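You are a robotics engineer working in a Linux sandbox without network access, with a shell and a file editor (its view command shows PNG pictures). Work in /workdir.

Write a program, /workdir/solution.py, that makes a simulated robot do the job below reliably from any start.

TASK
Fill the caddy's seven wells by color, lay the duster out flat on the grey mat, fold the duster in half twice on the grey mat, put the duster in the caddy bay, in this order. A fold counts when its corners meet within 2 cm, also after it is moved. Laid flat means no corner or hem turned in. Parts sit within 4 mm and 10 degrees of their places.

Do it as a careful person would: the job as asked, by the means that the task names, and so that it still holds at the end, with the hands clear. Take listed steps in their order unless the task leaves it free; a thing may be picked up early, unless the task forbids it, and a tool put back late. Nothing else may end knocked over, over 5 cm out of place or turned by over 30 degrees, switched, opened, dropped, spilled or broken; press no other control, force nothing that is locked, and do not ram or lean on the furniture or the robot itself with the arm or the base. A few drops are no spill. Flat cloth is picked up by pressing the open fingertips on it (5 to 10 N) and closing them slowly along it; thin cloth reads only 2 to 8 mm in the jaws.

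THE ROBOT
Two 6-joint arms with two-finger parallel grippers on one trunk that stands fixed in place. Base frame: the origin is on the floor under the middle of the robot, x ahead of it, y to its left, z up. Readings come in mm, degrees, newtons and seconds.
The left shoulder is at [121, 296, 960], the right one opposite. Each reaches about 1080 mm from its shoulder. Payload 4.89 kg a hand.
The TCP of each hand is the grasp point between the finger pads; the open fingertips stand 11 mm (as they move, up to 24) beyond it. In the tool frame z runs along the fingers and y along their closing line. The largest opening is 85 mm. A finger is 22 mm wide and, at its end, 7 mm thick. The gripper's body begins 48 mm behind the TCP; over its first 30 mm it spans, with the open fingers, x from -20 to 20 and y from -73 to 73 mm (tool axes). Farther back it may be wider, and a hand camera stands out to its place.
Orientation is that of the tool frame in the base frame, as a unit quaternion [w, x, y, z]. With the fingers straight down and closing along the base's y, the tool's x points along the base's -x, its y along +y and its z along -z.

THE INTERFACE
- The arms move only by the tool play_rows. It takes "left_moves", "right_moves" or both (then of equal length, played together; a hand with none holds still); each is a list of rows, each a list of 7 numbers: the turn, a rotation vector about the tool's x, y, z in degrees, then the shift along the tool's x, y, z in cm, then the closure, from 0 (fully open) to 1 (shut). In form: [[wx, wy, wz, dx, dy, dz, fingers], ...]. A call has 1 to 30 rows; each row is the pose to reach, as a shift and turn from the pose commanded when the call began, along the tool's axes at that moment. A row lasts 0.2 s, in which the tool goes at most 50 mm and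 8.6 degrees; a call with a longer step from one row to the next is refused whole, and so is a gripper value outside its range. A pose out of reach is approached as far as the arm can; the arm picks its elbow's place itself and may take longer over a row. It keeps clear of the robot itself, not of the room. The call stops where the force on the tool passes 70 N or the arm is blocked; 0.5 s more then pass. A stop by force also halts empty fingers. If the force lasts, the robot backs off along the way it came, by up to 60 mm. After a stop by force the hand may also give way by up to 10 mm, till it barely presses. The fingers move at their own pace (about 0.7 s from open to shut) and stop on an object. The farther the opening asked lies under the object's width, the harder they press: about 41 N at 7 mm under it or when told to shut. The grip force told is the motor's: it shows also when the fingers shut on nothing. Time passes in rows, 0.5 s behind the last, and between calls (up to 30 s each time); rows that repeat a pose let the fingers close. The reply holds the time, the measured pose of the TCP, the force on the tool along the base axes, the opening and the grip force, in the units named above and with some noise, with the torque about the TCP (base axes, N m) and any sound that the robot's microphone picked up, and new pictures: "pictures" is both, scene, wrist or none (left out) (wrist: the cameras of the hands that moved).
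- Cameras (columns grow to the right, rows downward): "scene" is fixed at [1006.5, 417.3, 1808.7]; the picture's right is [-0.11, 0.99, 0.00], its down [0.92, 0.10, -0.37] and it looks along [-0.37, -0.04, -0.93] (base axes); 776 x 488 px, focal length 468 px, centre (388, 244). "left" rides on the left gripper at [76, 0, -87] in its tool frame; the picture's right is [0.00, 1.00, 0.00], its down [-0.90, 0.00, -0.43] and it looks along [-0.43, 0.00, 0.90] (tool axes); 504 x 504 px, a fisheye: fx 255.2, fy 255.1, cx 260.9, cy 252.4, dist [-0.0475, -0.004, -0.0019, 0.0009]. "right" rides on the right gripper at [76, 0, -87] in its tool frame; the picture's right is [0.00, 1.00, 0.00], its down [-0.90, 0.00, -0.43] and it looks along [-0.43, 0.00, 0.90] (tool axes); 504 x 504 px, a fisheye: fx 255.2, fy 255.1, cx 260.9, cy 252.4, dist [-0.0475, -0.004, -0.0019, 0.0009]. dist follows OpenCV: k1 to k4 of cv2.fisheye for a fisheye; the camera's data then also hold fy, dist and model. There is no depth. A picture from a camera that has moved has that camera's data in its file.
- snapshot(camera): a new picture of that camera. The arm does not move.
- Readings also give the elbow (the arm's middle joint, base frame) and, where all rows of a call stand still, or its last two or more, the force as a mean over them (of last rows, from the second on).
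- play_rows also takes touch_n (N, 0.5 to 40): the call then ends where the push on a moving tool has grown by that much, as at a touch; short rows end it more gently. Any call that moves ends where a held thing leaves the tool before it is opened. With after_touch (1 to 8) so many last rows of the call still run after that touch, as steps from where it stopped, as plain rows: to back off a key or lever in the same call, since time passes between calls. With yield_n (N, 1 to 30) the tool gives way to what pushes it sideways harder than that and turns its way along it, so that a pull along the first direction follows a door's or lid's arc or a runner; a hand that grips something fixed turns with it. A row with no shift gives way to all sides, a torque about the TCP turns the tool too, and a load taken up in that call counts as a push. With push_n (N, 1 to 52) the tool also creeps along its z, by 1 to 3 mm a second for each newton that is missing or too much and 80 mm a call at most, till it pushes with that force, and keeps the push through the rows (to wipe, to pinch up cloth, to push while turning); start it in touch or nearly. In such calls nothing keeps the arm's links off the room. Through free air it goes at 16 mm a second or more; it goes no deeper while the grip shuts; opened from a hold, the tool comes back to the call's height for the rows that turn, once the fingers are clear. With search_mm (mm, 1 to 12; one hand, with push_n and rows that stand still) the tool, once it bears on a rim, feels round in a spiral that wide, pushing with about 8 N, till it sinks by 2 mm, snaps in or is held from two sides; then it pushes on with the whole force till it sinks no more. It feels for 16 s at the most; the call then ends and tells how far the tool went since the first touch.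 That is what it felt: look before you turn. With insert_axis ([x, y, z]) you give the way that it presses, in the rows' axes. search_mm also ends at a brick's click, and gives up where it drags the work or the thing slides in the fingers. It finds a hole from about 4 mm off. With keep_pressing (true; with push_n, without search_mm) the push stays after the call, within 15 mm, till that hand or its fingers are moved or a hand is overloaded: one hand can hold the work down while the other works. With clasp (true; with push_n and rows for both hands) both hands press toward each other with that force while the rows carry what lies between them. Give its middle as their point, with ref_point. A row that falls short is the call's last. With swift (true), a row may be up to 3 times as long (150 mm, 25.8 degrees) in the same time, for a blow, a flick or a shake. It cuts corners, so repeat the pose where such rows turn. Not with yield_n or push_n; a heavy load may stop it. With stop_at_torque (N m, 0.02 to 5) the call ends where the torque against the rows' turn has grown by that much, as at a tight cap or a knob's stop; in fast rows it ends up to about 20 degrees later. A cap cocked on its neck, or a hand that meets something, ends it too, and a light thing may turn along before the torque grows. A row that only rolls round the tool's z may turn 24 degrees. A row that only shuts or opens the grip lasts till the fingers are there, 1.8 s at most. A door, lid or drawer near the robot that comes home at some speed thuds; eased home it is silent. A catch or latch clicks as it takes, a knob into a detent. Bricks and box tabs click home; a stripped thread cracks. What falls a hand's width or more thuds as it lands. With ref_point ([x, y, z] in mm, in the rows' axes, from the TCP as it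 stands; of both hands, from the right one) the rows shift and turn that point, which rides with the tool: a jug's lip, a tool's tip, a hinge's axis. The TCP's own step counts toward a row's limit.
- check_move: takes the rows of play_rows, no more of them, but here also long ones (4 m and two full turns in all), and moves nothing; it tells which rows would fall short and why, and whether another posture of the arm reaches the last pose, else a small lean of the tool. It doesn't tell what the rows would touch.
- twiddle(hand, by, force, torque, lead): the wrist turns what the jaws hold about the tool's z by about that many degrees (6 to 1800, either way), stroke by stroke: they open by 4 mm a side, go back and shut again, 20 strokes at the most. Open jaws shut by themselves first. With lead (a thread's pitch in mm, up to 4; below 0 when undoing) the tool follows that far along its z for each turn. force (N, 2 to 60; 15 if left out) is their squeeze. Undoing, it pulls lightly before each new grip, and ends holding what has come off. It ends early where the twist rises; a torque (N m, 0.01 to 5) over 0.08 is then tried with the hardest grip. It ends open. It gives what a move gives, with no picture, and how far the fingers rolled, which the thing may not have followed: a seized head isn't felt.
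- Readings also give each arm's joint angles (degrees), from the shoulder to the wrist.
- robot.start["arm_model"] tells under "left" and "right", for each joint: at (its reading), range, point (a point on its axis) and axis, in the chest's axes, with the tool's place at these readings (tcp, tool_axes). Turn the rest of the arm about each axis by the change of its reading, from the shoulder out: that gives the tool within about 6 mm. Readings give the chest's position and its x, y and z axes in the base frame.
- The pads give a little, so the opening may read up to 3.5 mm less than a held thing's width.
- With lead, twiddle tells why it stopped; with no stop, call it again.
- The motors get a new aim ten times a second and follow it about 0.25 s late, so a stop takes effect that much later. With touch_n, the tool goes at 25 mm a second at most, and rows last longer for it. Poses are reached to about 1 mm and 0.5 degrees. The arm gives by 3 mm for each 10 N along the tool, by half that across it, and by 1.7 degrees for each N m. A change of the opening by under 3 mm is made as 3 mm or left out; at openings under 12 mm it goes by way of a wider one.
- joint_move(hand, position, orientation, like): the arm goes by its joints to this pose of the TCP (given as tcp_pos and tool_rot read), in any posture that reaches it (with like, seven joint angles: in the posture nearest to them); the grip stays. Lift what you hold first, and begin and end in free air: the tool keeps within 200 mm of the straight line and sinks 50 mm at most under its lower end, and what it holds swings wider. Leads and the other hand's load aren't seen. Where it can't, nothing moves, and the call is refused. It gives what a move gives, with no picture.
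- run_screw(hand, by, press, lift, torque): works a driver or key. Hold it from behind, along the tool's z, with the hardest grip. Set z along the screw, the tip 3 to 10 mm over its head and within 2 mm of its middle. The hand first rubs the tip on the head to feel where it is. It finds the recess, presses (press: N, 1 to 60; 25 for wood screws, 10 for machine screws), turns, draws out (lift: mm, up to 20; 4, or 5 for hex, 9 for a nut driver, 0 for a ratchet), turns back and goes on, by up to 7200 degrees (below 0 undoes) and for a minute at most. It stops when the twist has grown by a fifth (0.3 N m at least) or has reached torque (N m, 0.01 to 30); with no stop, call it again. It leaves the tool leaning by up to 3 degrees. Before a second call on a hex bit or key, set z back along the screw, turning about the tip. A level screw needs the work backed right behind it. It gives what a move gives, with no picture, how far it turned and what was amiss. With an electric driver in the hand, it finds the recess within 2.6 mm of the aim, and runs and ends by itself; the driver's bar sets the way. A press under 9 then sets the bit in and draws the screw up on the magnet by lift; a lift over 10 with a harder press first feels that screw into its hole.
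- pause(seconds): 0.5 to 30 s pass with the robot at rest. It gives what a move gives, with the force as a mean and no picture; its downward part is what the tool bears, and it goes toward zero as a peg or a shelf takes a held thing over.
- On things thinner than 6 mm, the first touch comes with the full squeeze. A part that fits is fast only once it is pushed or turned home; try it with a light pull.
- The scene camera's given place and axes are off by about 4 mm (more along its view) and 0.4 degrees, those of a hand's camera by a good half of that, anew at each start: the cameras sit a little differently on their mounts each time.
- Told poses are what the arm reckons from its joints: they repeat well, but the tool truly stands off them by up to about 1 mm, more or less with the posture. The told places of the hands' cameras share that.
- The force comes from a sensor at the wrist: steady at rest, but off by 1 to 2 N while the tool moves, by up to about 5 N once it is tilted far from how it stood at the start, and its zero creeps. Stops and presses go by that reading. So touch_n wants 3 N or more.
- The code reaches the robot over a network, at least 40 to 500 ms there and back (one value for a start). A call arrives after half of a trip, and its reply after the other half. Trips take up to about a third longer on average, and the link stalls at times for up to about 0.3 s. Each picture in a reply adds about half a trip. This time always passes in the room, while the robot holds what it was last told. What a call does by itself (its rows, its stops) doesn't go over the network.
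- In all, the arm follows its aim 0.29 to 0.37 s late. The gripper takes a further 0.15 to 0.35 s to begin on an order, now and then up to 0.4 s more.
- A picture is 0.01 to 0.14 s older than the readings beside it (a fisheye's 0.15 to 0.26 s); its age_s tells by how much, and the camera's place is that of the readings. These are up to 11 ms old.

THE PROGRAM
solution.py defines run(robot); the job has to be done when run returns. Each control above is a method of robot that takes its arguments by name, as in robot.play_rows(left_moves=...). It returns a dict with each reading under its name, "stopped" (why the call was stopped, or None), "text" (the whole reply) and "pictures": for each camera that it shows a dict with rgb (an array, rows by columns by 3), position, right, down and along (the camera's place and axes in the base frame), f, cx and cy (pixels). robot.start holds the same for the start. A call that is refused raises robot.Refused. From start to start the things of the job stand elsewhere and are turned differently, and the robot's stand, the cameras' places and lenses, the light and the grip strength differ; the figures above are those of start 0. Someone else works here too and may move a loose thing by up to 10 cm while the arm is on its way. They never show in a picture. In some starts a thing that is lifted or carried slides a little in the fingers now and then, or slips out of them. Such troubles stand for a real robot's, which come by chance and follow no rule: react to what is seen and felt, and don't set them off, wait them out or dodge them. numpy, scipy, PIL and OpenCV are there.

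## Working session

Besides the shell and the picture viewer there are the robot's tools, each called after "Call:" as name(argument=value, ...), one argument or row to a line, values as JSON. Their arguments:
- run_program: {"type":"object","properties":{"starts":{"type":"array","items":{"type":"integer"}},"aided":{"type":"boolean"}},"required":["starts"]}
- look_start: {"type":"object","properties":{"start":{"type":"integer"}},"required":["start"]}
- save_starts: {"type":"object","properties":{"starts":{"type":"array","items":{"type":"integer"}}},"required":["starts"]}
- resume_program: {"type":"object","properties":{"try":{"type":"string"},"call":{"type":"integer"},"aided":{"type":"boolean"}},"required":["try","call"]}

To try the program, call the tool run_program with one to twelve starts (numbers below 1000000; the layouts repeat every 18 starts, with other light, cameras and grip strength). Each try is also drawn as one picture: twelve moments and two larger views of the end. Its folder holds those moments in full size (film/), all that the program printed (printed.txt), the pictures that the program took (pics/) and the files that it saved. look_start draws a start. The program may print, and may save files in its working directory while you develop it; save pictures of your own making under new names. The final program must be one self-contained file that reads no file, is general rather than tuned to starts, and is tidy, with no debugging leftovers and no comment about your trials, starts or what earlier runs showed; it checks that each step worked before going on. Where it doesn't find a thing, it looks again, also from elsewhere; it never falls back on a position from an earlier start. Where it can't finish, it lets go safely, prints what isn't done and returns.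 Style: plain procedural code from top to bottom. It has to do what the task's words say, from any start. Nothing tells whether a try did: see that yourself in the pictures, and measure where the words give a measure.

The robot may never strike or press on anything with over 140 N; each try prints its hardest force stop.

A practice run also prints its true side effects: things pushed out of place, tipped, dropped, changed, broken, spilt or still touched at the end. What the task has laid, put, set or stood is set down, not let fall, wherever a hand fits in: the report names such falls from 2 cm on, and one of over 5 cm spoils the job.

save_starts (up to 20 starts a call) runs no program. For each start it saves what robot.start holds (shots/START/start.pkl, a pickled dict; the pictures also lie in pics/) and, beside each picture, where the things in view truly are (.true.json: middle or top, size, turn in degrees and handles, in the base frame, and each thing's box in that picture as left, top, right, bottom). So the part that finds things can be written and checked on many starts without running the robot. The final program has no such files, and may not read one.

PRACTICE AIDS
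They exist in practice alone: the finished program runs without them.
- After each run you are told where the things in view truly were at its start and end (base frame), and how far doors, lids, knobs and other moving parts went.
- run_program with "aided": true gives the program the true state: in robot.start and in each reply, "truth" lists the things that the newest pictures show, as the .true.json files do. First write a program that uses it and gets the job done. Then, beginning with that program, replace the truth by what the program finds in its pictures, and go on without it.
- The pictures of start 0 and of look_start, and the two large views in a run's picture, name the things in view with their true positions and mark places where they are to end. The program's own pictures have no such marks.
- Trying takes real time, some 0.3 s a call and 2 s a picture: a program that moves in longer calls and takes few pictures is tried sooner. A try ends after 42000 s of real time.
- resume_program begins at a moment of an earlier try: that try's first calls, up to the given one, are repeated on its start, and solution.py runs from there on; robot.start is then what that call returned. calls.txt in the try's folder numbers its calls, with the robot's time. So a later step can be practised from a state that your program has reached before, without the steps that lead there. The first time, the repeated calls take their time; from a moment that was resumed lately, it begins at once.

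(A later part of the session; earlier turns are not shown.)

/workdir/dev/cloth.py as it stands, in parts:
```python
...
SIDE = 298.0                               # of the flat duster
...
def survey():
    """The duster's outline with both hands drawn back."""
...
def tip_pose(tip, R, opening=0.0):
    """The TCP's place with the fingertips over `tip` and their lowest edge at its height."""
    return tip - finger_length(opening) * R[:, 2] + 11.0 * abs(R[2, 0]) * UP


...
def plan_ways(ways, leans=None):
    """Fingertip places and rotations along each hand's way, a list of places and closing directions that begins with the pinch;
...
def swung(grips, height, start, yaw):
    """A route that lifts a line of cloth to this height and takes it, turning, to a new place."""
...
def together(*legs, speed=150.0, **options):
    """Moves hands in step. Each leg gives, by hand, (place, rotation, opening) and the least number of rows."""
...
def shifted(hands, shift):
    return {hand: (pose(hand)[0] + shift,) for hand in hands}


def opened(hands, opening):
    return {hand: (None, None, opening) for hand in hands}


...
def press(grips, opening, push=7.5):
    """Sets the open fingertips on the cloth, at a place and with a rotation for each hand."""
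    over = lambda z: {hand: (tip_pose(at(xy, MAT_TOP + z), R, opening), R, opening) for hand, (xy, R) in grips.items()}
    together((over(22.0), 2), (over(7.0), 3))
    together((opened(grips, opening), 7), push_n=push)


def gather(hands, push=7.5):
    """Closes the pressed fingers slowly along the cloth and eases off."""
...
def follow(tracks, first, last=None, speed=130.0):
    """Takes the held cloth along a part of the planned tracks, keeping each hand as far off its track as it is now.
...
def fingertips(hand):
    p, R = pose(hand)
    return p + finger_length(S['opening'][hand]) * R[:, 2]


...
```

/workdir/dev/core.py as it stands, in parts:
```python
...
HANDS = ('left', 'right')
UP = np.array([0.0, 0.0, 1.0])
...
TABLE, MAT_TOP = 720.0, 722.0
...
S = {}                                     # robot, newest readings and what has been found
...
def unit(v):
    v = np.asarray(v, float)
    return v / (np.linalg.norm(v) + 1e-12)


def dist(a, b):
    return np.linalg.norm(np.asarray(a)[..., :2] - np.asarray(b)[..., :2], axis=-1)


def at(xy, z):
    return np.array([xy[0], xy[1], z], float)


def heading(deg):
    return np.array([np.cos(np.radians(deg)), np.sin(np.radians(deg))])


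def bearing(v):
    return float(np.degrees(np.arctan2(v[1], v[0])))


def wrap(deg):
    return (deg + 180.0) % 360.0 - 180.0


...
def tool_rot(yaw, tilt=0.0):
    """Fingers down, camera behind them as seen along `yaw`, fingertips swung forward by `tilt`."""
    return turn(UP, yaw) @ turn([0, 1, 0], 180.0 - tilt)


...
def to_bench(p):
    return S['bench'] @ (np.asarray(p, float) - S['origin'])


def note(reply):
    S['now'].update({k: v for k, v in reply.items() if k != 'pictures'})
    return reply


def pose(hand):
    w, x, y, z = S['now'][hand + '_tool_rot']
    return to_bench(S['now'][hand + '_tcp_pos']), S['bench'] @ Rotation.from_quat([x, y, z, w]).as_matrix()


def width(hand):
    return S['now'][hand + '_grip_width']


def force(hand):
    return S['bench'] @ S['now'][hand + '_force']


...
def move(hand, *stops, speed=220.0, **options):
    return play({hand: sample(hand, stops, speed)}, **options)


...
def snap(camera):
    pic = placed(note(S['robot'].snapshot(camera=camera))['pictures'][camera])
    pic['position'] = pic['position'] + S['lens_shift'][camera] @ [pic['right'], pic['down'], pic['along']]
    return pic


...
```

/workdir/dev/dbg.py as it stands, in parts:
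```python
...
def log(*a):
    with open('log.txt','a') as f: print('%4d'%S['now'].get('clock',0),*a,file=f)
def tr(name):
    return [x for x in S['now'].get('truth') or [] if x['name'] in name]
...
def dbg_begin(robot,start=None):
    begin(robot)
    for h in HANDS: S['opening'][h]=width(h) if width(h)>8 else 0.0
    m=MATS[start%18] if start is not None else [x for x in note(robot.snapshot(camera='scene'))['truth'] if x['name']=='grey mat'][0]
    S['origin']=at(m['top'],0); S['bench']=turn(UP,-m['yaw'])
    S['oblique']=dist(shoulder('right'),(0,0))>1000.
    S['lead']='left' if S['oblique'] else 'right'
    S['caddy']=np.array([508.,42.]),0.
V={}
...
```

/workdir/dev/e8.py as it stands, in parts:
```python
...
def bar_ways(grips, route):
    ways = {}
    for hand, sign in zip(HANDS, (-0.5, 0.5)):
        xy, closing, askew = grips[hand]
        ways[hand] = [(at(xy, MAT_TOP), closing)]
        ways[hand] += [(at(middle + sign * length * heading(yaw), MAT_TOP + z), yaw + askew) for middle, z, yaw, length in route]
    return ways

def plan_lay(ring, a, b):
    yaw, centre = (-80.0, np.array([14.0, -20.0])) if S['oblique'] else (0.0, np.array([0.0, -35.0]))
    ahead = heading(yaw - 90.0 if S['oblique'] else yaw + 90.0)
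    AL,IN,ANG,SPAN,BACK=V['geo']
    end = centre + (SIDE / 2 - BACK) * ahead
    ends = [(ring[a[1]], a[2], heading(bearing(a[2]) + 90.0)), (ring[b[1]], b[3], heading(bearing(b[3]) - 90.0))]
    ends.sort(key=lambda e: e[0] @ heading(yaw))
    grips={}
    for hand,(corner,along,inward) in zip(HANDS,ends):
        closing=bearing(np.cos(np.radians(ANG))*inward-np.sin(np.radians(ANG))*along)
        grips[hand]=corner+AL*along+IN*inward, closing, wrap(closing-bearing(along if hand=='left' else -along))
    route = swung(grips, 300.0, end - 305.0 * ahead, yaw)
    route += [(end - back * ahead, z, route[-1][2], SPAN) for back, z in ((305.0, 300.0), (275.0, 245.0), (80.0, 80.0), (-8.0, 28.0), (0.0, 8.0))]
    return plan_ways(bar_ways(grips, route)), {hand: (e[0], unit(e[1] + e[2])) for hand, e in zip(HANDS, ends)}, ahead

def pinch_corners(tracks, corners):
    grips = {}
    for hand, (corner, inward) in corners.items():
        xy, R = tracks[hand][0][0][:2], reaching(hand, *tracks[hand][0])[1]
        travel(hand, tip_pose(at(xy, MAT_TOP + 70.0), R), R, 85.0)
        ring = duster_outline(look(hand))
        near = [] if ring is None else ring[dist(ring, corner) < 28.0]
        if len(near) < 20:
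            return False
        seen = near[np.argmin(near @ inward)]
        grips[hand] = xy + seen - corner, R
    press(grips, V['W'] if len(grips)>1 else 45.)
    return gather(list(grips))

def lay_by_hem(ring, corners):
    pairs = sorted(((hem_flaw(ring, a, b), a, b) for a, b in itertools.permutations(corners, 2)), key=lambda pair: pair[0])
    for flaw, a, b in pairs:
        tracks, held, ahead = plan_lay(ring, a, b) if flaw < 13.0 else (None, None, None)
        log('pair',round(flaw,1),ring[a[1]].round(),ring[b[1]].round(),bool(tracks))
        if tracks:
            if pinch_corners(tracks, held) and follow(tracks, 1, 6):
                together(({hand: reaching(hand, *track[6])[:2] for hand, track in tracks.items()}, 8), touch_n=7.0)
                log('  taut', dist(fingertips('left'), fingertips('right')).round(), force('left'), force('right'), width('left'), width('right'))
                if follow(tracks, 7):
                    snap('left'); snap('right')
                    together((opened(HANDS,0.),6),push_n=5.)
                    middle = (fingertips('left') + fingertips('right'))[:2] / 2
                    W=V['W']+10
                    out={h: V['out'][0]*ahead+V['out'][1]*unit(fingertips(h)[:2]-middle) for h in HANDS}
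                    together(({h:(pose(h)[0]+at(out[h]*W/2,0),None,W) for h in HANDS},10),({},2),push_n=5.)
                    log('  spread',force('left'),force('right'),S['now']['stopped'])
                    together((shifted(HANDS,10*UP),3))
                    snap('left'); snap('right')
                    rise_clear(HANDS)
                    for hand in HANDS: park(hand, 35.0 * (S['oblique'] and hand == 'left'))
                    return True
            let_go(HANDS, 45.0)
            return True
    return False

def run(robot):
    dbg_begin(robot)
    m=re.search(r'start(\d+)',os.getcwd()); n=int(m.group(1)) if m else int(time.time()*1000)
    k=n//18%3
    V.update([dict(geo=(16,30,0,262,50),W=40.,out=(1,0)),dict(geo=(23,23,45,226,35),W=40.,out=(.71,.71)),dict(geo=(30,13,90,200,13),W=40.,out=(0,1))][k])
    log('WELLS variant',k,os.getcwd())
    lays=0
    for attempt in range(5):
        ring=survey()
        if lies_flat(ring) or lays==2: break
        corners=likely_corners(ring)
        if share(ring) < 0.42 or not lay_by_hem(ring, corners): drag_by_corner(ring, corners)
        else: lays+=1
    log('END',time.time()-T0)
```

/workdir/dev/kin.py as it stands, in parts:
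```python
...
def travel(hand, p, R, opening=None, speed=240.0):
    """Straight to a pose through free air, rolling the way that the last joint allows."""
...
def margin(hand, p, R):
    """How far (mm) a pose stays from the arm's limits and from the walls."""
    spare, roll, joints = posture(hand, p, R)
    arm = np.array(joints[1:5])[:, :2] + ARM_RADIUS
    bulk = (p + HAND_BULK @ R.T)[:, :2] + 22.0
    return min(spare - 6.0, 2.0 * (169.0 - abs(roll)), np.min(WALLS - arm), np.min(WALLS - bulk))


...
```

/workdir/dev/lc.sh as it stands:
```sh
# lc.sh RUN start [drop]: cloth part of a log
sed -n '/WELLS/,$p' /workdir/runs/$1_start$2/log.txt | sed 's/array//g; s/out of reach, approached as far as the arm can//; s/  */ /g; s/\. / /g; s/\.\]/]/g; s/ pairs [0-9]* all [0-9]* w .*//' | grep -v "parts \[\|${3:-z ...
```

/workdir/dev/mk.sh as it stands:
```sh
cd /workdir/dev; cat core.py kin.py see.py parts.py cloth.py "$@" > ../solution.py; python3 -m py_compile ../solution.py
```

View /workdir/my/a.png

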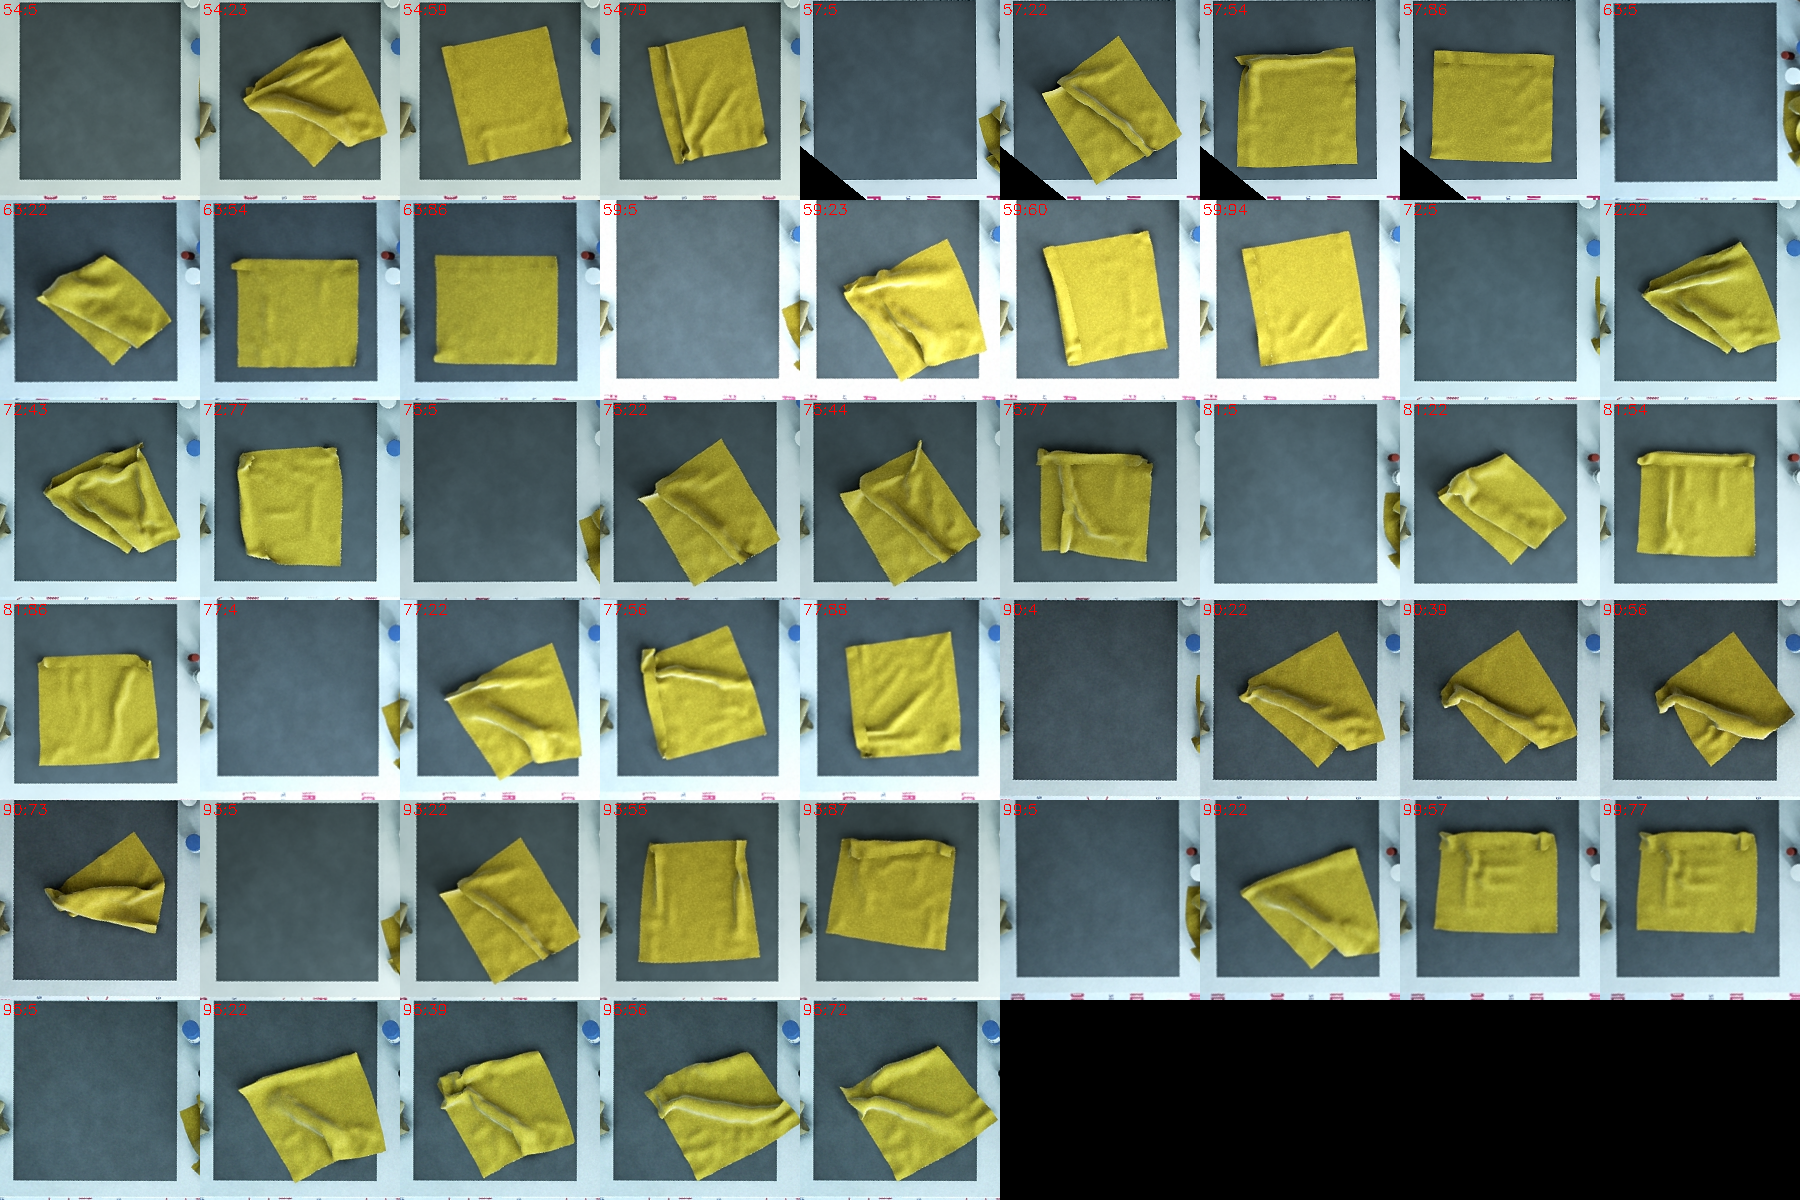

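```bash
cd /workdir/dev; cat > wv.py <<'E'
# wv.py cols size RUN:start:n,n,n ... : raw pictures
import sys,glob,cv2,numpy as np
cols,size=int(sys.argv[1]),int(sys.argv[2]); ims=[]
for a in sys.argv[3:]:
    r,s,ns=a.split(':')
    ns=range(*map(int,ns.split('-'))) if '-' in ns else map(int,ns.split(','))
    for n in ns:
        for f in glob.glob('/workdir/runs/%03d_start%s/pics/%03d_*.png'%(int(r),s,n)):
            im=cv2.imread(f)
            if 'scene' in f and len(a.split('-'))>1: continue
            im=cv2.resize(im[:,144:632] if 'scene' in f else im[20:420,55:455],(size,size),interpolation=cv2.INTER_AREA)
            cv2.putText(im,s+':'+f.split('/')[-1][:-4],(2,14),0,0.5,(0,0,255),1); ims.append(im)
while len(ims)%cols: ims.append(ims[0]*0)
cv2.imwrite('/workdir/my/a.png',np.vstack([np.hstack(ims[i:i+cols]) for i in range(0,len(ims),cols)])); print(len(ims))
E
python3 wv.py 6 280 97:57:56-87 97:63:56-87
```

```text
12
```

View /workdir/my/a.png

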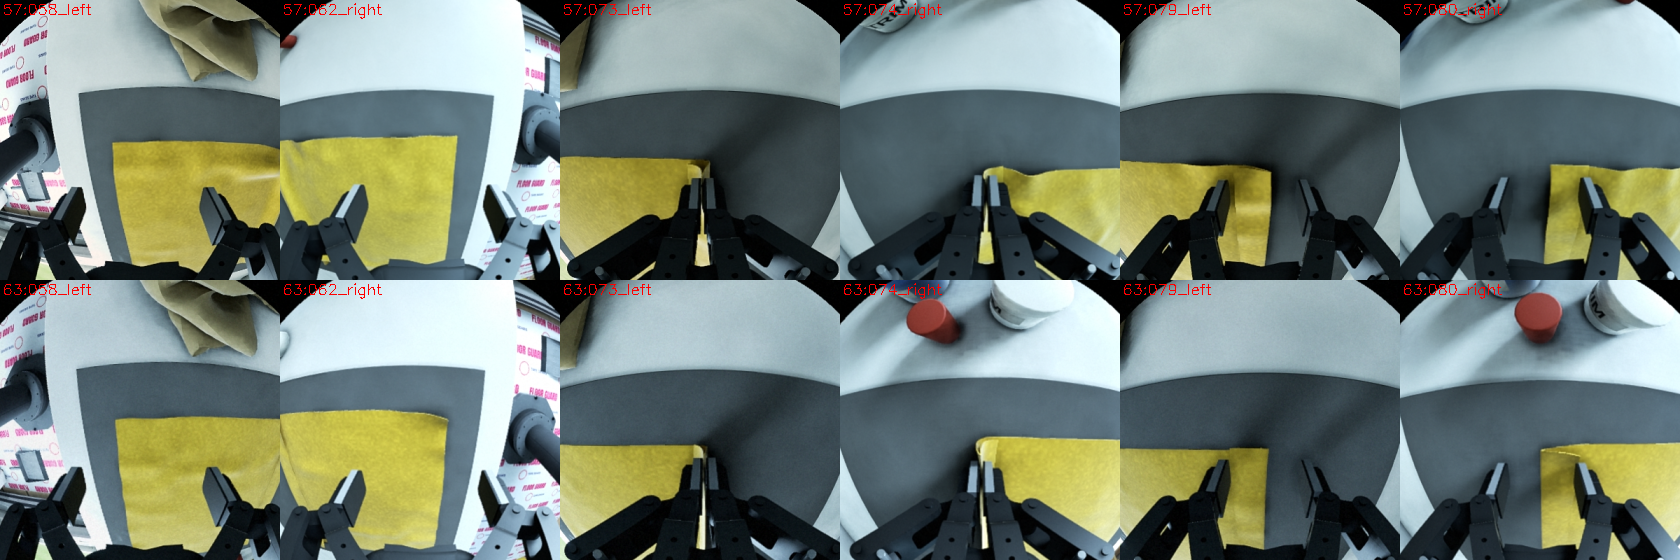

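```bash
cd /workdir/dev; python3 - <<'E'
s=open('e8.py').read()
i=s.index('def plan_lay'); j=s.index('def pinch_corners')
s=s[:i]+'''def plan_lay(ring, a, b):
    yaw, centre = (-80.0, np.array([14.0, -20.0])) if S['oblique'] else (0.0, np.array([0.0, -30.0]))
    ahead = heading(yaw - 90.0 if S['oblique'] else yaw + 90.0)
    L=V['leaf']; m=L-20.
    end = centre + (SIDE / 2 - V['fwd']-40-m) * ahead
    ends = [(ring[a[1]], a[3], heading(bearing(a[3]) - 90.0)), (ring[b[1]], b[2], heading(bearing(b[2]) + 90.0))]
    ends.sort(key=lambda e: e[0] @ heading(yaw))
    grips={hand:(corner+L*side+16*inward,bearing(side),90.0*np.sign(wrap(bearing(side)-bearing(ends[1][0]-ends[0][0])))) for hand,(corner,side,inward) in zip(HANDS,ends)}
    route = swung(grips, 300.0-m, end - 215.0 * ahead, yaw)
    route += [(end - back * ahead, z, route[-1][2], 262.) for back, z in ((215.0, 300.0-m), (190.0, 250.-m), (20.0, 85.0), (-m-8, m+13), (-0.4*m, 0.65*m), (0.0, 8.0),(-V['pre'],7.))]
    return plan_ways(bar_ways(grips, route)), {hand: (e[0], unit(e[1] + e[2])) for hand, e in zip(HANDS, ends)}, ahead

'''+s[j:]
s=s.replace('''                if follow(tracks, 7):
                    snap('left'); snap('right')
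''','''                if follow(tracks, 7,10) and snap('left') and follow(tracks,10,12,speed=70.) and snap('left') and follow(tracks,12,speed=70.):
                    snap('left')
''').replace("out={h: V['out'][0]*ahead+V['out'][1]*unit(fingertips(h)[:2]-middle) for h in HANDS}","out={h:ahead for h in HANDS}")
s=s.replace('''                    together((shifted(HANDS,10*UP),3))
                    snap('left'); snap('right')
''','''                    if V['fwd']>V['pre']: together((shifted(HANDS,at(ahead*(V['fwd']-V['pre']),0)),8),push_n=5.)
                    together((shifted(HANDS,10*UP),3))
                    snap('left')
''')
i=s.index("    V.update(["); j=s.index("    log('WELLS")
s=s[:i]+"    V.update([dict(leaf=57.,W=40.,fwd=60.,pre=60.),dict(leaf=45.,W=40.,fwd=42.,pre=42.),dict(leaf=57.,W=40.,fwd=60.,pre=1.)][k])\n"+s[j:]
open('e8.py','w').write(s)
E
sh mk.sh dbg.py e8.py
```

```text
(no output)
```

Call:
run_program(
  starts=[57,59,75,77,93,95],
  aided=true,
)

```text
start 57: the program ran to its end; ended at 120 s after 50 calls; force stops 0; side effects: none; picture: runs/098_start57/film.png
truly, at the start (base frame, mm): paint pot middle [931.0, -249.0, 746.0], turned -151.0 degrees; paint pot middle [926.0, -325.0, 746.0], turned 73.0 degrees; paint pot middle [1018.0, -252.0, 746.0], turned 13.0 degrees; wax stick middle [869.0, -263.0, 745.0], turned -116.0 degrees; wax stick middle [827.0, -264.0, 745.0], turned -18.0 degrees; wax stick middle [1026.0, -364.0, 745.0], turned 45.0 degrees; wax stick middle [830.0, -346.0, 745.0], turned -105.0 degrees; duster middle [654.0, -272.0, 735.0], its own corners [[638.0, -208.0, 721.0], [557.0, -256.0, 721.0], [773.0, -309.0, 721.0], [727.0, -180.0, 722.0]], 32% lying open; grey mat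 top [798.0, 25.0, 722.0], turned -90.0 degrees; caddy bay top [686.0, -483.0, 726.0], turned -90.0 degrees; touch-up caddy middle [748.0, -483.0, 738.0], turned -90.0 degrees
truly, at the end (base frame, mm): paint pot middle [931.0, -249.0, 746.0], turned -151.0 degrees; paint pot middle [926.0, -325.0, 746.0], turned 73.0 degrees; paint pot middle [1018.0, -252.0, 746.0], turned 13.0 degrees; wax stick middle [869.0, -263.0, 745.0], turned -116.0 degrees; wax stick middle [827.0, -264.0, 745.0], turned -18.0 degrees; wax stick middle [1026.0, -364.0, 745.0], turned 45.0 degrees; wax stick middle [830.0, -346.0, 745.0], turned -105.0 degrees; duster middle [745.0, -8.0, 728.0], its own corners [[565.0, 23.0, 721.0], [688.0, -184.0, 724.0], [919.0, -8.0, 723.0], [803.0, 138.0, 723.0]], 75% lying open; grey mat top [798.0, 25.0, 722.0], turned -90.0 degrees; caddy bay top [686.0, -483.0, 726.0], turned -90.0 degrees; touch-up caddy middle [748.0, -483.0, 738.0], turned -90.0 degrees

start 59: the program ran to its end; ended at 173 s after 75 calls; force stops 0; side effects: none; picture: runs/098_start59/film.png
truly, at the start (base frame, mm): paint pot middle [936.0, 420.0, 746.0], turned 73.0 degrees; paint pot middle [863.0, 345.0, 746.0], turned -86.0 degrees; paint pot middle [847.0, 467.0, 746.0], turned -79.0 degrees; wax stick middle [1041.0, 483.0, 745.0], turned 9.0 degrees; wax stick middle [928.0, 497.0, 745.0], turned 20.0 degrees; wax stick middle [898.0, 585.0, 745.0], turned -138.0 degrees; wax stick middle [793.0, 375.0, 745.0], turned -44.0 degrees; duster middle [707.0, 240.0, 736.0], its own corners [[630.0, 251.0, 721.0], [630.0, 160.0, 721.0], [795.0, 314.0, 721.0], [693.0, 366.0, 722.0]], 36% lying open; grey mat top [582.0, 547.0,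 722.0], turned -45.0 degrees; caddy bay top [862.0, 108.0, 726.0], turned -45.0 degrees; work shorts middle [310.0, 776.0, 746.0], its own corners (two of the hem, then the upper outer ends) [[384.0, 811.0, 721.0], [265.0, 680.0, 721.0], [314.0, 787.0, 741.0], [342.0, 773.0, 748.0]], the middle of its top edge [389.0, 798.0, 744.0], 21% lying open
truly, at the end (base frame, mm): paint pot middle [936.0, 420.0, 746.0], turned 73.0 degrees; paint pot middle [863.0, 345.0, 746.0], turned -86.0 degrees; paint pot middle [847.0, 467.0, 746.0], turned -79.0 degrees; wax stick middle [1041.0, 483.0, 745.0], turned 9.0 degrees; wax stick middle [928.0, 497.0, 745.0], turned 20.0 degrees; wax stick middle [898.0, 585.0, 745.0], turned -138.0 degrees; wax stick middle [793.0, 375.0, 745.0], turned -44.0 degrees; duster middle [556.0, 530.0, 726.0], its own corners [[417.0, 467.0, 735.0], [549.0, 340.0, 723.0], [744.0, 561.0, 737.0], [607.0, 664.0, 725.0]], 73% lying open; grey mat top [582.0, 547.0, 722.0], turned -45.0 degrees; caddy bay top [862.0, 108.0, 726.0], turned -45.0 degrees; folded work shorts middle [71.0, 1007.0, 744.0], turned -44.0 degrees; folded work shorts middle [63.0, 1006.0, 728.0], turned -46.0 degrees; work shorts middle [310.0, 776.0, 746.0], its own corners (two of the hem, then the upper outer ends) [[384.0, 811.0, 721.0], [265.0, 680.0, 721.0], [314.0, 787.0, 741.0], [342.0, 773.0, 748.0]], the middle of its top edge [389.0, 798.0, 744.0], 21% lying open

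start 75: the program ran to its end; ended at 160 s after 71 calls; force stops 0; side effects: none; picture: runs/098_start75/film.png
truly, at the start (base frame, mm): paint pot middle [931.0, -249.0, 746.0], turned -151.0 degrees; paint pot middle [926.0, -325.0, 746.0], turned 73.0 degrees; paint pot middle [1018.0, -252.0, 746.0], turned 13.0 degrees; wax stick middle [869.0, -263.0, 745.0], turned -116.0 degrees; wax stick middle [827.0, -264.0, 745.0], turned -18.0 degrees; wax stick middle [1026.0, -364.0, 745.0], turned 45.0 degrees; wax stick middle [830.0, -346.0, 745.0], turned -105.0 degrees; duster middle [654.0, -272.0, 735.0], its own corners [[638.0, -208.0, 721.0], [557.0, -256.0, 721.0], [773.0, -309.0, 721.0], [727.0, -180.0, 722.0]], 32% lying open; grey mat top [798.0, 25.0, 722.0], turned -90.0 degrees; caddy bay top [686.0, -483.0, 726.0], turned -90.0 degrees; touch-up caddy middle [748.0, -483.0, 738.0], turned -90.0 degrees; work shorts middle [768.0, 380.0, 746.0], its own corners (two of the hem, then the upper outer ends) [[845.0, 352.0, 721.0], [668.0, 344.0, 721.0], [779.0, 384.0, 741.0], [789.0, 355.0, 748.0]], the middle of its top edge [840.0, 339.0, 744.0], 21% lying open
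truly, at the end (base frame, mm): paint pot middle [931.0, -249.0, 746.0], turned -151.0 degrees; paint pot middle [926.0, -325.0, 746.0], turned 73.0 degrees; paint pot middle [1018.0, -252.0, 746.0], turned 13.0 degrees; wax stick middle [869.0, -263.0, 745.0], turned -116.0 degrees; wax stick middle [827.0, -264.0, 745.0], turned -18.0 degrees; wax stick middle [1026.0, -364.0, 745.0], turned 45.0 degrees; wax stick middle [830.0, -346.0, 745.0], turned -105.0 degrees; duster middle [772.0, 27.0, 725.0], its own corners [[848.0, -118.0, 724.0], [641.0, -118.0, 723.0], [641.0, 177.0, 725.0], [832.0, 169.0, 724.0]], 77% lying open; grey mat top [798.0, 25.0, 722.0], turned -90.0 degrees; caddy bay top [686.0, -483.0, 726.0], turned -90.0 degrees; touch-up caddy middle [748.0, -483.0, 738.0], turned -90.0 degrees

start 77: the program ran to its end; ended at 144 s after 62 calls; force stops 0; side effects: none; picture: runs/098_start77/film.png
truly, at the start (base frame, mm): paint pot middle [936.0, 420.0, 746.0], turned 73.0 degrees; paint pot middle [863.0, 345.0, 746.0], turned -86.0 degrees; paint pot middle [847.0, 467.0, 746.0], turned -79.0 degrees; wax stick middle [1041.0, 483.0, 745.0], turned 9.0 degrees; wax stick middle [928.0, 497.0, 745.0], turned 20.0 degrees; wax stick middle [898.0, 585.0, 745.0], turned -138.0 degrees; wax stick middle [793.0, 375.0, 745.0], turned -44.0 degrees; duster middle [707.0, 240.0, 736.0], its own corners [[630.0, 251.0, 721.0], [630.0, 160.0, 721.0], [795.0, 314.0, 721.0], [693.0, 366.0, 722.0]], 36% lying open; grey mat top [582.0, 547.0, 722.0], turned -45.0 degrees; caddy bay top [862.0, 108.0, 726.0], turned -45.0 degrees; work shorts middle [310.0, 776.0, 746.0], its own corners (two of the hem, then the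 upper outer ends) [[384.0, 811.0, 721.0], [265.0, 680.0, 721.0], [314.0, 787.0, 741.0], [342.0, 773.0, 748.0]], the middle of its top edge [389.0, 798.0, 744.0], 21% lying open
truly, at the end (base frame, mm): paint pot middle [936.0, 420.0, 746.0], turned 73.0 degrees; paint pot middle [863.0, 345.0, 746.0], turned -86.0 degrees; paint pot middle [847.0, 467.0, 746.0], turned -79.0 degrees; wax stick middle [1041.0, 483.0, 745.0], turned 9.0 degrees; wax stick middle [928.0, 497.0, 745.0], turned 20.0 degrees; wax stick middle [898.0, 585.0, 745.0], turned -138.0 degrees; wax stick middle [793.0, 375.0, 745.0], turned -44.0 degrees; duster middle [577.0, 524.0, 725.0], its own corners [[591.0, 333.0, 729.0], [441.0, 452.0, 727.0], [596.0, 689.0, 725.0], [771.0, 564.0, 724.0]], 81% lying open; grey mat top [582.0, 547.0, 722.0], turned -45.0 degrees; caddy bay top [862.0, 108.0, 726.0], turned -45.0 degrees; folded work shorts middle [71.0, 1007.0, 744.0], turned -44.0 degrees; folded work shorts middle [63.0, 1006.0, 728.0], turned -46.0 degrees; work shorts middle [310.0, 776.0, 746.0], its own corners (two of the hem, then the upper outer ends) [[384.0, 811.0, 721.0], [265.0, 680.0, 721.0], [314.0, 787.0, 741.0], [342.0, 773.0, 748.0]], the middle of its top edge [389.0, 798.0, 744.0], 21% lying open

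start 93: the program ran to its end; ended at 165 s after 73 calls; force stops 0; side effects: none; picture: runs/098_start93/film.png
truly, at the start (base frame, mm): paint pot middle [931.0, -249.0, 746.0], turned -151.0 degrees; paint pot middle [926.0, -325.0, 746.0], turned 73.0 degrees; paint pot middle [1018.0, -252.0, 746.0], turned 13.0 degrees; wax stick middle [869.0, -263.0, 745.0], turned -116.0 degrees; wax stick middle [827.0, -264.0, 745.0], turned -18.0 degrees; wax stick middle [1026.0, -364.0, 745.0], turned 45.0 degrees; wax stick middle [830.0, -346.0, 745.0], turned -105.0 degrees; duster middle [654.0, -272.0, 735.0], its own corners [[638.0, -208.0, 721.0], [557.0, -256.0, 721.0], [773.0, -309.0, 721.0], [727.0, -180.0, 722.0]], 32% lying open; grey mat top [798.0, 25.0, 722.0], turned -90.0 degrees; caddy bay top [686.0, -483.0, 726.0], turned -90.0 degrees; touch-up caddy middle [748.0, -483.0, 738.0], turned -90.0 degrees
truly, at the end (base frame, mm): paint pot middle [931.0, -249.0, 746.0], turned -151.0 degrees; paint pot middle [926.0, -325.0, 746.0], turned 73.0 degrees; paint pot middle [1018.0, -252.0, 746.0], turned 13.0 degrees; wax stick middle [869.0, -263.0, 745.0], turned -116.0 degrees; wax stick middle [827.0, -264.0, 745.0], turned -18.0 degrees; wax stick middle [1026.0, -364.0, 745.0], turned 45.0 degrees; wax stick middle [830.0, -346.0, 745.0], turned -105.0 degrees; duster middle [786.0, 34.0, 725.0], its own corners [[847.0, -119.0, 731.0], [628.0, -77.0, 723.0], [698.0, 211.0, 727.0], [867.0, 158.0, 740.0]], 75% lying open; grey mat top [798.0, 25.0, 722.0], turned -90.0 degrees; caddy bay top [686.0, -483.0, 726.0], turned -90.0 degrees; touch-up caddy middle [748.0, -483.0, 738.0], turned -90.0 degrees

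start 95: the program ran to its end; ended at 182 s after 76 calls; force stops 0; side effects: none; picture: runs/098_start95/film.png
truly, at the start (base frame, mm): paint pot middle [936.0, 420.0, 746.0], turned 73.0 degrees; paint pot middle [863.0, 345.0, 746.0], turned -86.0 degrees; paint pot middle [847.0, 467.0, 746.0], turned -79.0 degrees; wax stick middle [1041.0, 483.0, 745.0], turned 9.0 degrees; wax stick middle [928.0, 497.0, 745.0], turned 20.0 degrees; wax stick middle [898.0, 585.0, 745.0], turned -138.0 degrees; wax stick middle [793.0, 375.0, 745.0], turned -44.0 degrees; duster middle [707.0, 240.0, 736.0], its own corners [[630.0, 251.0, 721.0], [630.0, 160.0, 721.0], [795.0, 314.0, 721.0], [693.0, 366.0, 722.0]], 36% lying open; grey mat top [582.0, 547.0, 722.0], turned -45.0 degrees; caddy bay top [862.0, 108.0, 726.0], turned -45.0 degrees; work shorts middle [310.0, 776.0, 746.0], its own corners (two of the hem, then the upper outer ends) [[384.0, 811.0, 721.0], [265.0, 680.0, 721.0], [314.0, 787.0, 741.0], [342.0, 773.0, 748.0]], the middle of its top edge [389.0, 798.0, 744.0], 21% lying open
truly, at the end (base frame, mm): paint pot middle [936.0, 420.0, 746.0], turned 73.0 degrees; paint pot middle [863.0, 345.0, 746.0], turned -86.0 degrees; paint pot middle [847.0, 467.0, 746.0], turned -79.0 degrees; wax stick middle [1041.0, 483.0, 745.0], turned 9.0 degrees; wax stick middle [928.0, 497.0, 745.0], turned 20.0 degrees; wax stick middle [898.0, 585.0, 745.0], turned -138.0 degrees; wax stick middle [793.0, 375.0, 745.0], turned -44.0 degrees; duster middle [589.0, 517.0, 724.0], its own corners [[468.0, 417.0, 728.0], [610.0, 329.0, 725.0], [781.0, 559.0, 723.0], [631.0, 656.0, 724.0]], 77% lying open; grey mat top [582.0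, 547.0, 722.0], turned -45.0 degrees; caddy bay top [862.0, 108.0, 726.0], turned -45.0 degrees; folded work shorts middle [71.0, 1007.0, 744.0], turned -44.0 degrees; folded work shorts middle [63.0, 1006.0, 728.0], turned -46.0 degrees; work shorts middle [310.0, 776.0, 746.0], its own corners (two of the hem, then the upper outer ends) [[384.0, 811.0, 721.0], [265.0, 680.0, 721.0], [314.0, 787.0, 741.0], [342.0, 773.0, 748.0]], the middle of its top edge [389.0, 798.0, 744.0], 21% lying open
```

```bash
cd /workdir/dev; sh lc.sh 098 75; sh lc.sh 098 57 | tail -12; python3 wv.py 7 250 98:75:26-100 98:93:58-100 98:77:50-100
```

```text
 0 WELLS variant 1 /workdir/runs/098_start75
 6 TRUE survey (233,-160,-1) (281,-241,-1) (334,-25,-1) (205,-71,0) top 48.0 open 0.32
 6 drag [204.55 -76.12] -73.49332059530317
 19 gathered [(8.1, 2.0)] 
 36 TRUE survey (-4,-233,-1) (210,-112,1) (62,132,1) (-126,-8,1) top 36.0 open 0.77
 36 pair 2.3 [ 204 -117] [ 57 125] True
 60 gathered [(7.9, 2.0), (6.0, 2.0)] 
 70 taut 262.0 [ 0.7 0.1 -0.4] [-0.7 0.8 0 ] 2.0 2.0
 85 spread [-0.6 -4 4.5] [-1.2 -2.9 4.6] None
 99 TRUE survey (141,-171,1) (135,113,1) (-138,121,1) (-155,-154,1) top 27.0 open 0.88
 99 pair 1.9 [-157 -158] [ 135 -174] True
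 123 gathered [(8.0, 2.0), (6.5, 2.0)] 
 131 taut 261.0 [ 0 0.4 -0.7] [ 0.9 0.3 -0.3] 2.0 2.0
 146 spread [ 0.1 -2.9 3.8] [ 0.9 -2.4 4.3] None
 159 TRUE survey (143,50,2) (143,-157,1) (-152,-157,3) (-144,34,2) top 26.0 open 0.77
 159 END 357.45414185523987
 5 TRUE survey (233,-160,-1) (281,-241,-1) (334,-25,-1) (205,-71,0) top 48.0 open 0.32
 5 drag [203.52 -70.3 ] -73.24700296368916
 20 gathered [(8.0, 1.9)] 
 35 TRUE survey (2,-233,-1) (214,-110,-1) (60,133,1) (-124,-11,1) top 38.0 open 0.77
 35 pair 2.2 [ 208 -109] [ 55 132] True
 64 gathered [(7.6, 1.9), (7.0, 0.4)] 
 65 SHORT stopped in row 4 (right hand): the held thing left the tool; the comma []
 78 TRUE survey (2,-233,-1) (205,-118,2) (47,127,1) (-117,1,1) top 34.0 open 0.76
 78 pair 2.7 [ 200 -116] [ 43 125] True
 104 gathered [(8.3, 7.2), (8.3, 0.0)] 
 119 TRUE survey (2,-233,-1) (209,-110,2) (33,121,1) (-113,5,1) top 37.0 open 0.75
 119 END 265.7371938228607
21
```

View /workdir/my/a.png

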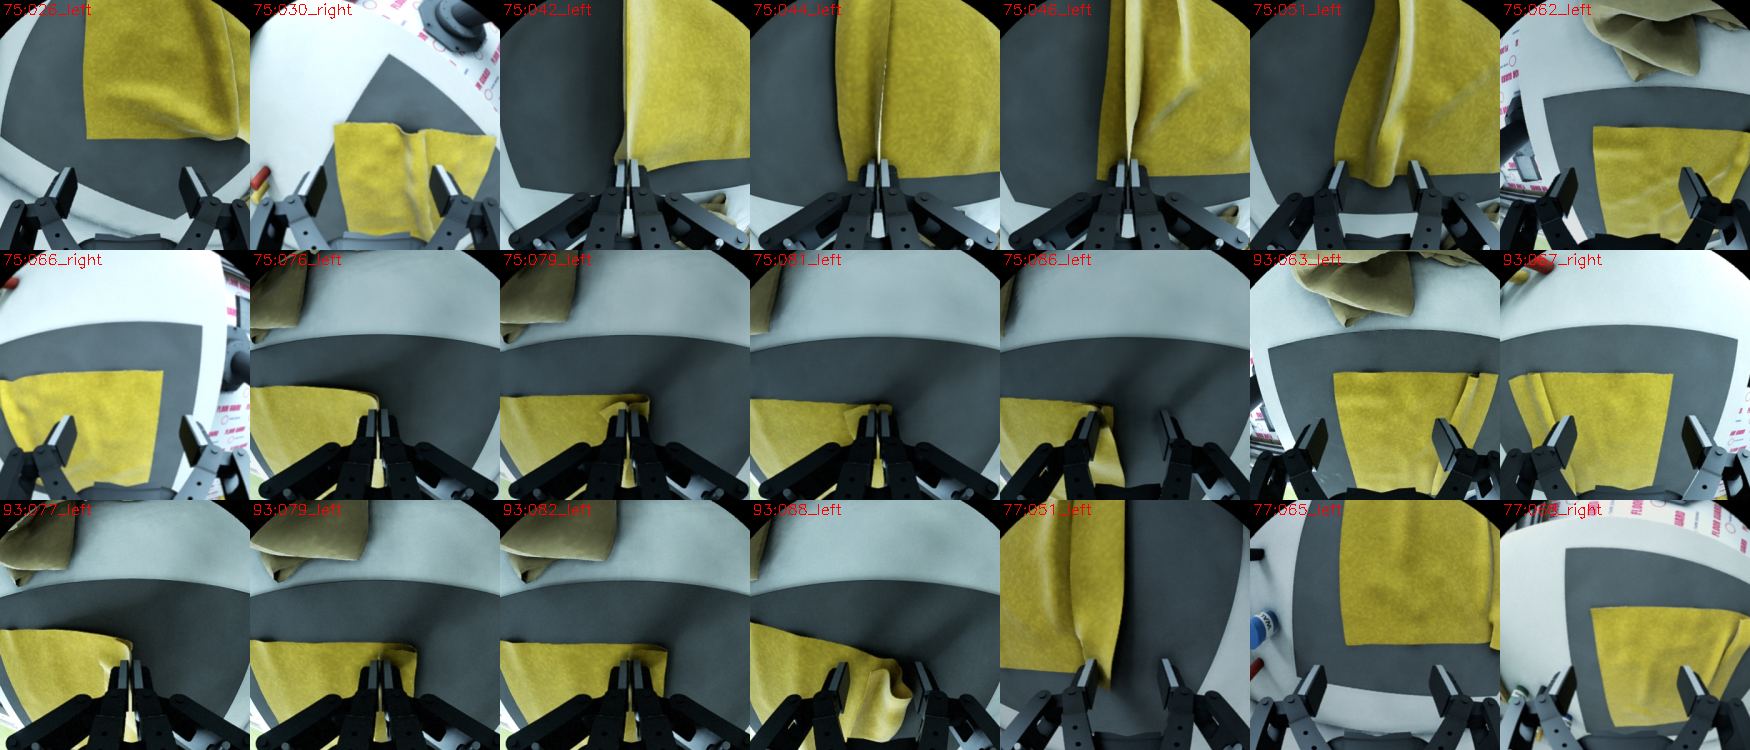

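```bash
cd /workdir/dev; cat > e9.py <<'E'

def st(tag,cam='left'):
    note(S['robot'].snapshot(camera=cam)); d=tr(('duster',))[0]
    C=np.array([to_bench(c) for c in d['own_corners']]); C[:,2]-=722
    log(tag,'span %.0f'%dist(C[1],C[2]),C[1].round(),C[2].round(),'top',d['top_z']-722,'F',force('right'),'w',width('right'))
def run(robot):
    dbg_begin(robot,9)
    ring=survey()
    Q=tool_rot(0.,50.)
    travel('left', tip_pose(at((-20,-57),MAT_TOP+40),Q),Q,85.)
    h='right'; xy=np.array([130.,-57.]); R=tool_rot(180.)
    if margin(h,at(xy,800),R)<0: R=tool_rot(0.)
    up=lambda z,w,p=xy: (tip_pose(at(p,MAT_TOP+z),R,w),R,w)
    travel(h,*up(70,40.)); st('start')
    press({h:(xy,R)},40.); gather([h]); st('gathered')
    move(h,(None,None,40.,3),(None,None,None,2),up(60,40.)); st('released')
    robot.pause(seconds=20); st('waited')
    press({h:(xy,R)},40.,6.); st('pressed')
    together((opened([h],85.),12),({},2),push_n=6.); st('spread')
    move(h,up(8,85.),up(60,85.)); st('lifted')
    move(h,up(40,0.)); press({h:(xy,R)},0.,15.); st('pressed crease')
    move(h,up(8,0.),up(60,0.)); st('lifted')
    move(h,up(40,0.)); press({h:(xy,R)},0.,5.)
    move(h,(pose(h)[0]+[0,0,0],None,None,1),push_n=35.); together(({},10),push_n=35.); st('hard')
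    move(h,up(8,0.),up(60,0.)); st('lifted')
    c=np.array([141.,84.])
    move(h,up(40,0.,c)); press({h:(c,R)},0.,10.); st('pressed corner')
    move(h,up(8,0.,c),up(60,0.,c)); st('lifted')
    press({h:(c,R)},0.,10.); together(({},15),push_n=35.); robot.pause(seconds=10); st('hard corner')
    move(h,up(8,0.,c),up(60,0.,c)); st('lifted')
E
sh mk.sh dbg.py e9.py
```

```text
(no output)
```

Call:
resume_program(
  try="066_start9",
  call=61,
  aided=true,
)

```text
start 9: the program crashed; ended at 242 s after 30 calls; force stops 0; side effects: tu cloth is still touched; picture: runs/099_start9/film.png
truly, at the start (base frame, mm): paint pot middle [837.0, -380.0, 746.0], turned 84.0 degrees; paint pot middle [1025.0, -562.0, 746.0], turned 155.0 degrees; paint pot middle [904.0, -407.0, 746.0], turned 91.0 degrees; wax stick middle [984.0, -450.0, 745.0], turned -4.0 degrees; wax stick middle [886.0, -360.0, 745.0], turned -100.0 degrees; wax stick middle [1026.0, -389.0, 745.0], turned -118.0 degrees; wax stick middle [878.0, -458.0, 745.0], turned -95.0 degrees; duster middle [693.0, -421.0, 735.0], its own corners [[646.0, -349.0, 721.0], [598.0, -427.0, 720.0], [822.0, -448.0, 721.0], [801.0, -345.0, 722.0]], 34% lying open; grey mat top [798.0, -125.0, 722.0], turned -90.0 degrees; caddy bay top [686.0, -633.0, 726.0], turned -90.0 degrees; touch-up caddy middle [748.0, -633.0, 738.0], turned -90.0 degrees; work shorts middle [768.0, 230.0, 746.0], its own corners (two of the hem, then the upper outer ends) [[845.0, 202.0, 721.0], [668.0, 194.0, 721.0], [779.0, 234.0, 741.0], [789.0, 205.0, 748.0]], the middle of its top edge [840.0, 189.0, 744.0], 21% lying open
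truly, at the end (base frame, mm): paint pot middle [837.0, -380.0, 746.0], turned 84.0 degrees; paint pot middle [1025.0, -562.0, 746.0], turned 155.0 degrees; paint pot middle [904.0, -407.0, 746.0], turned 91.0 degrees; wax stick middle [984.0, -450.0, 745.0], turned -4.0 degrees; wax stick middle [886.0, -360.0, 745.0], turned -100.0 degrees; wax stick middle [1026.0, -389.0, 745.0], turned -118.0 degrees; wax stick middle [878.0, -458.0, 745.0], turned -95.0 degrees; duster middle [740.0, -131.0, 724.0], its own corners [[888.0, 15.0, 734.0], [871.0, -274.0, 732.0], [609.0, -276.0, 730.0], [596.0, 11.0, 727.0]], 95% lying open; grey mat top [798.0, -125.0, 722.0], turned -90.0 degrees; caddy bay top [686.0, -633.0, 726.0], turned -90.0 degrees; work shorts middle [768.0, 230.0, 746.0], its own corners (two of the hem, then the upper outer ends) [[845.0, 202.0, 721.0], [668.0, 194.0, 721.0], [779.0, 234.0, 741.0], [789.0, 205.0, 748.0]], the middle of its top edge [840.0, 189.0, 744.0], 21% lying open; touch-up caddy middle [748.0, -633.0, 738.0], turned -90.0 degrees
Traceback (most recent call last):
  File "solution.py", line 1451, in run
    move(h,(pose(h)[0]+[0,0,0],None,None,1),push_n=35.); together(({},10),push_n=35.); st('hard')
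                                                         ~~~~~~~~^^^^^^^^^^^^^^^^^^^^
  File "solution.py", line 1009, in together
    return play({hand: sample(hand, track, speed) for hand, track in tracks.items()}, **options)
  File "solution.py", line 122, in play
    n = max(len(track) for track in tracks.values())
ValueError: max() iterable argument is empty
```

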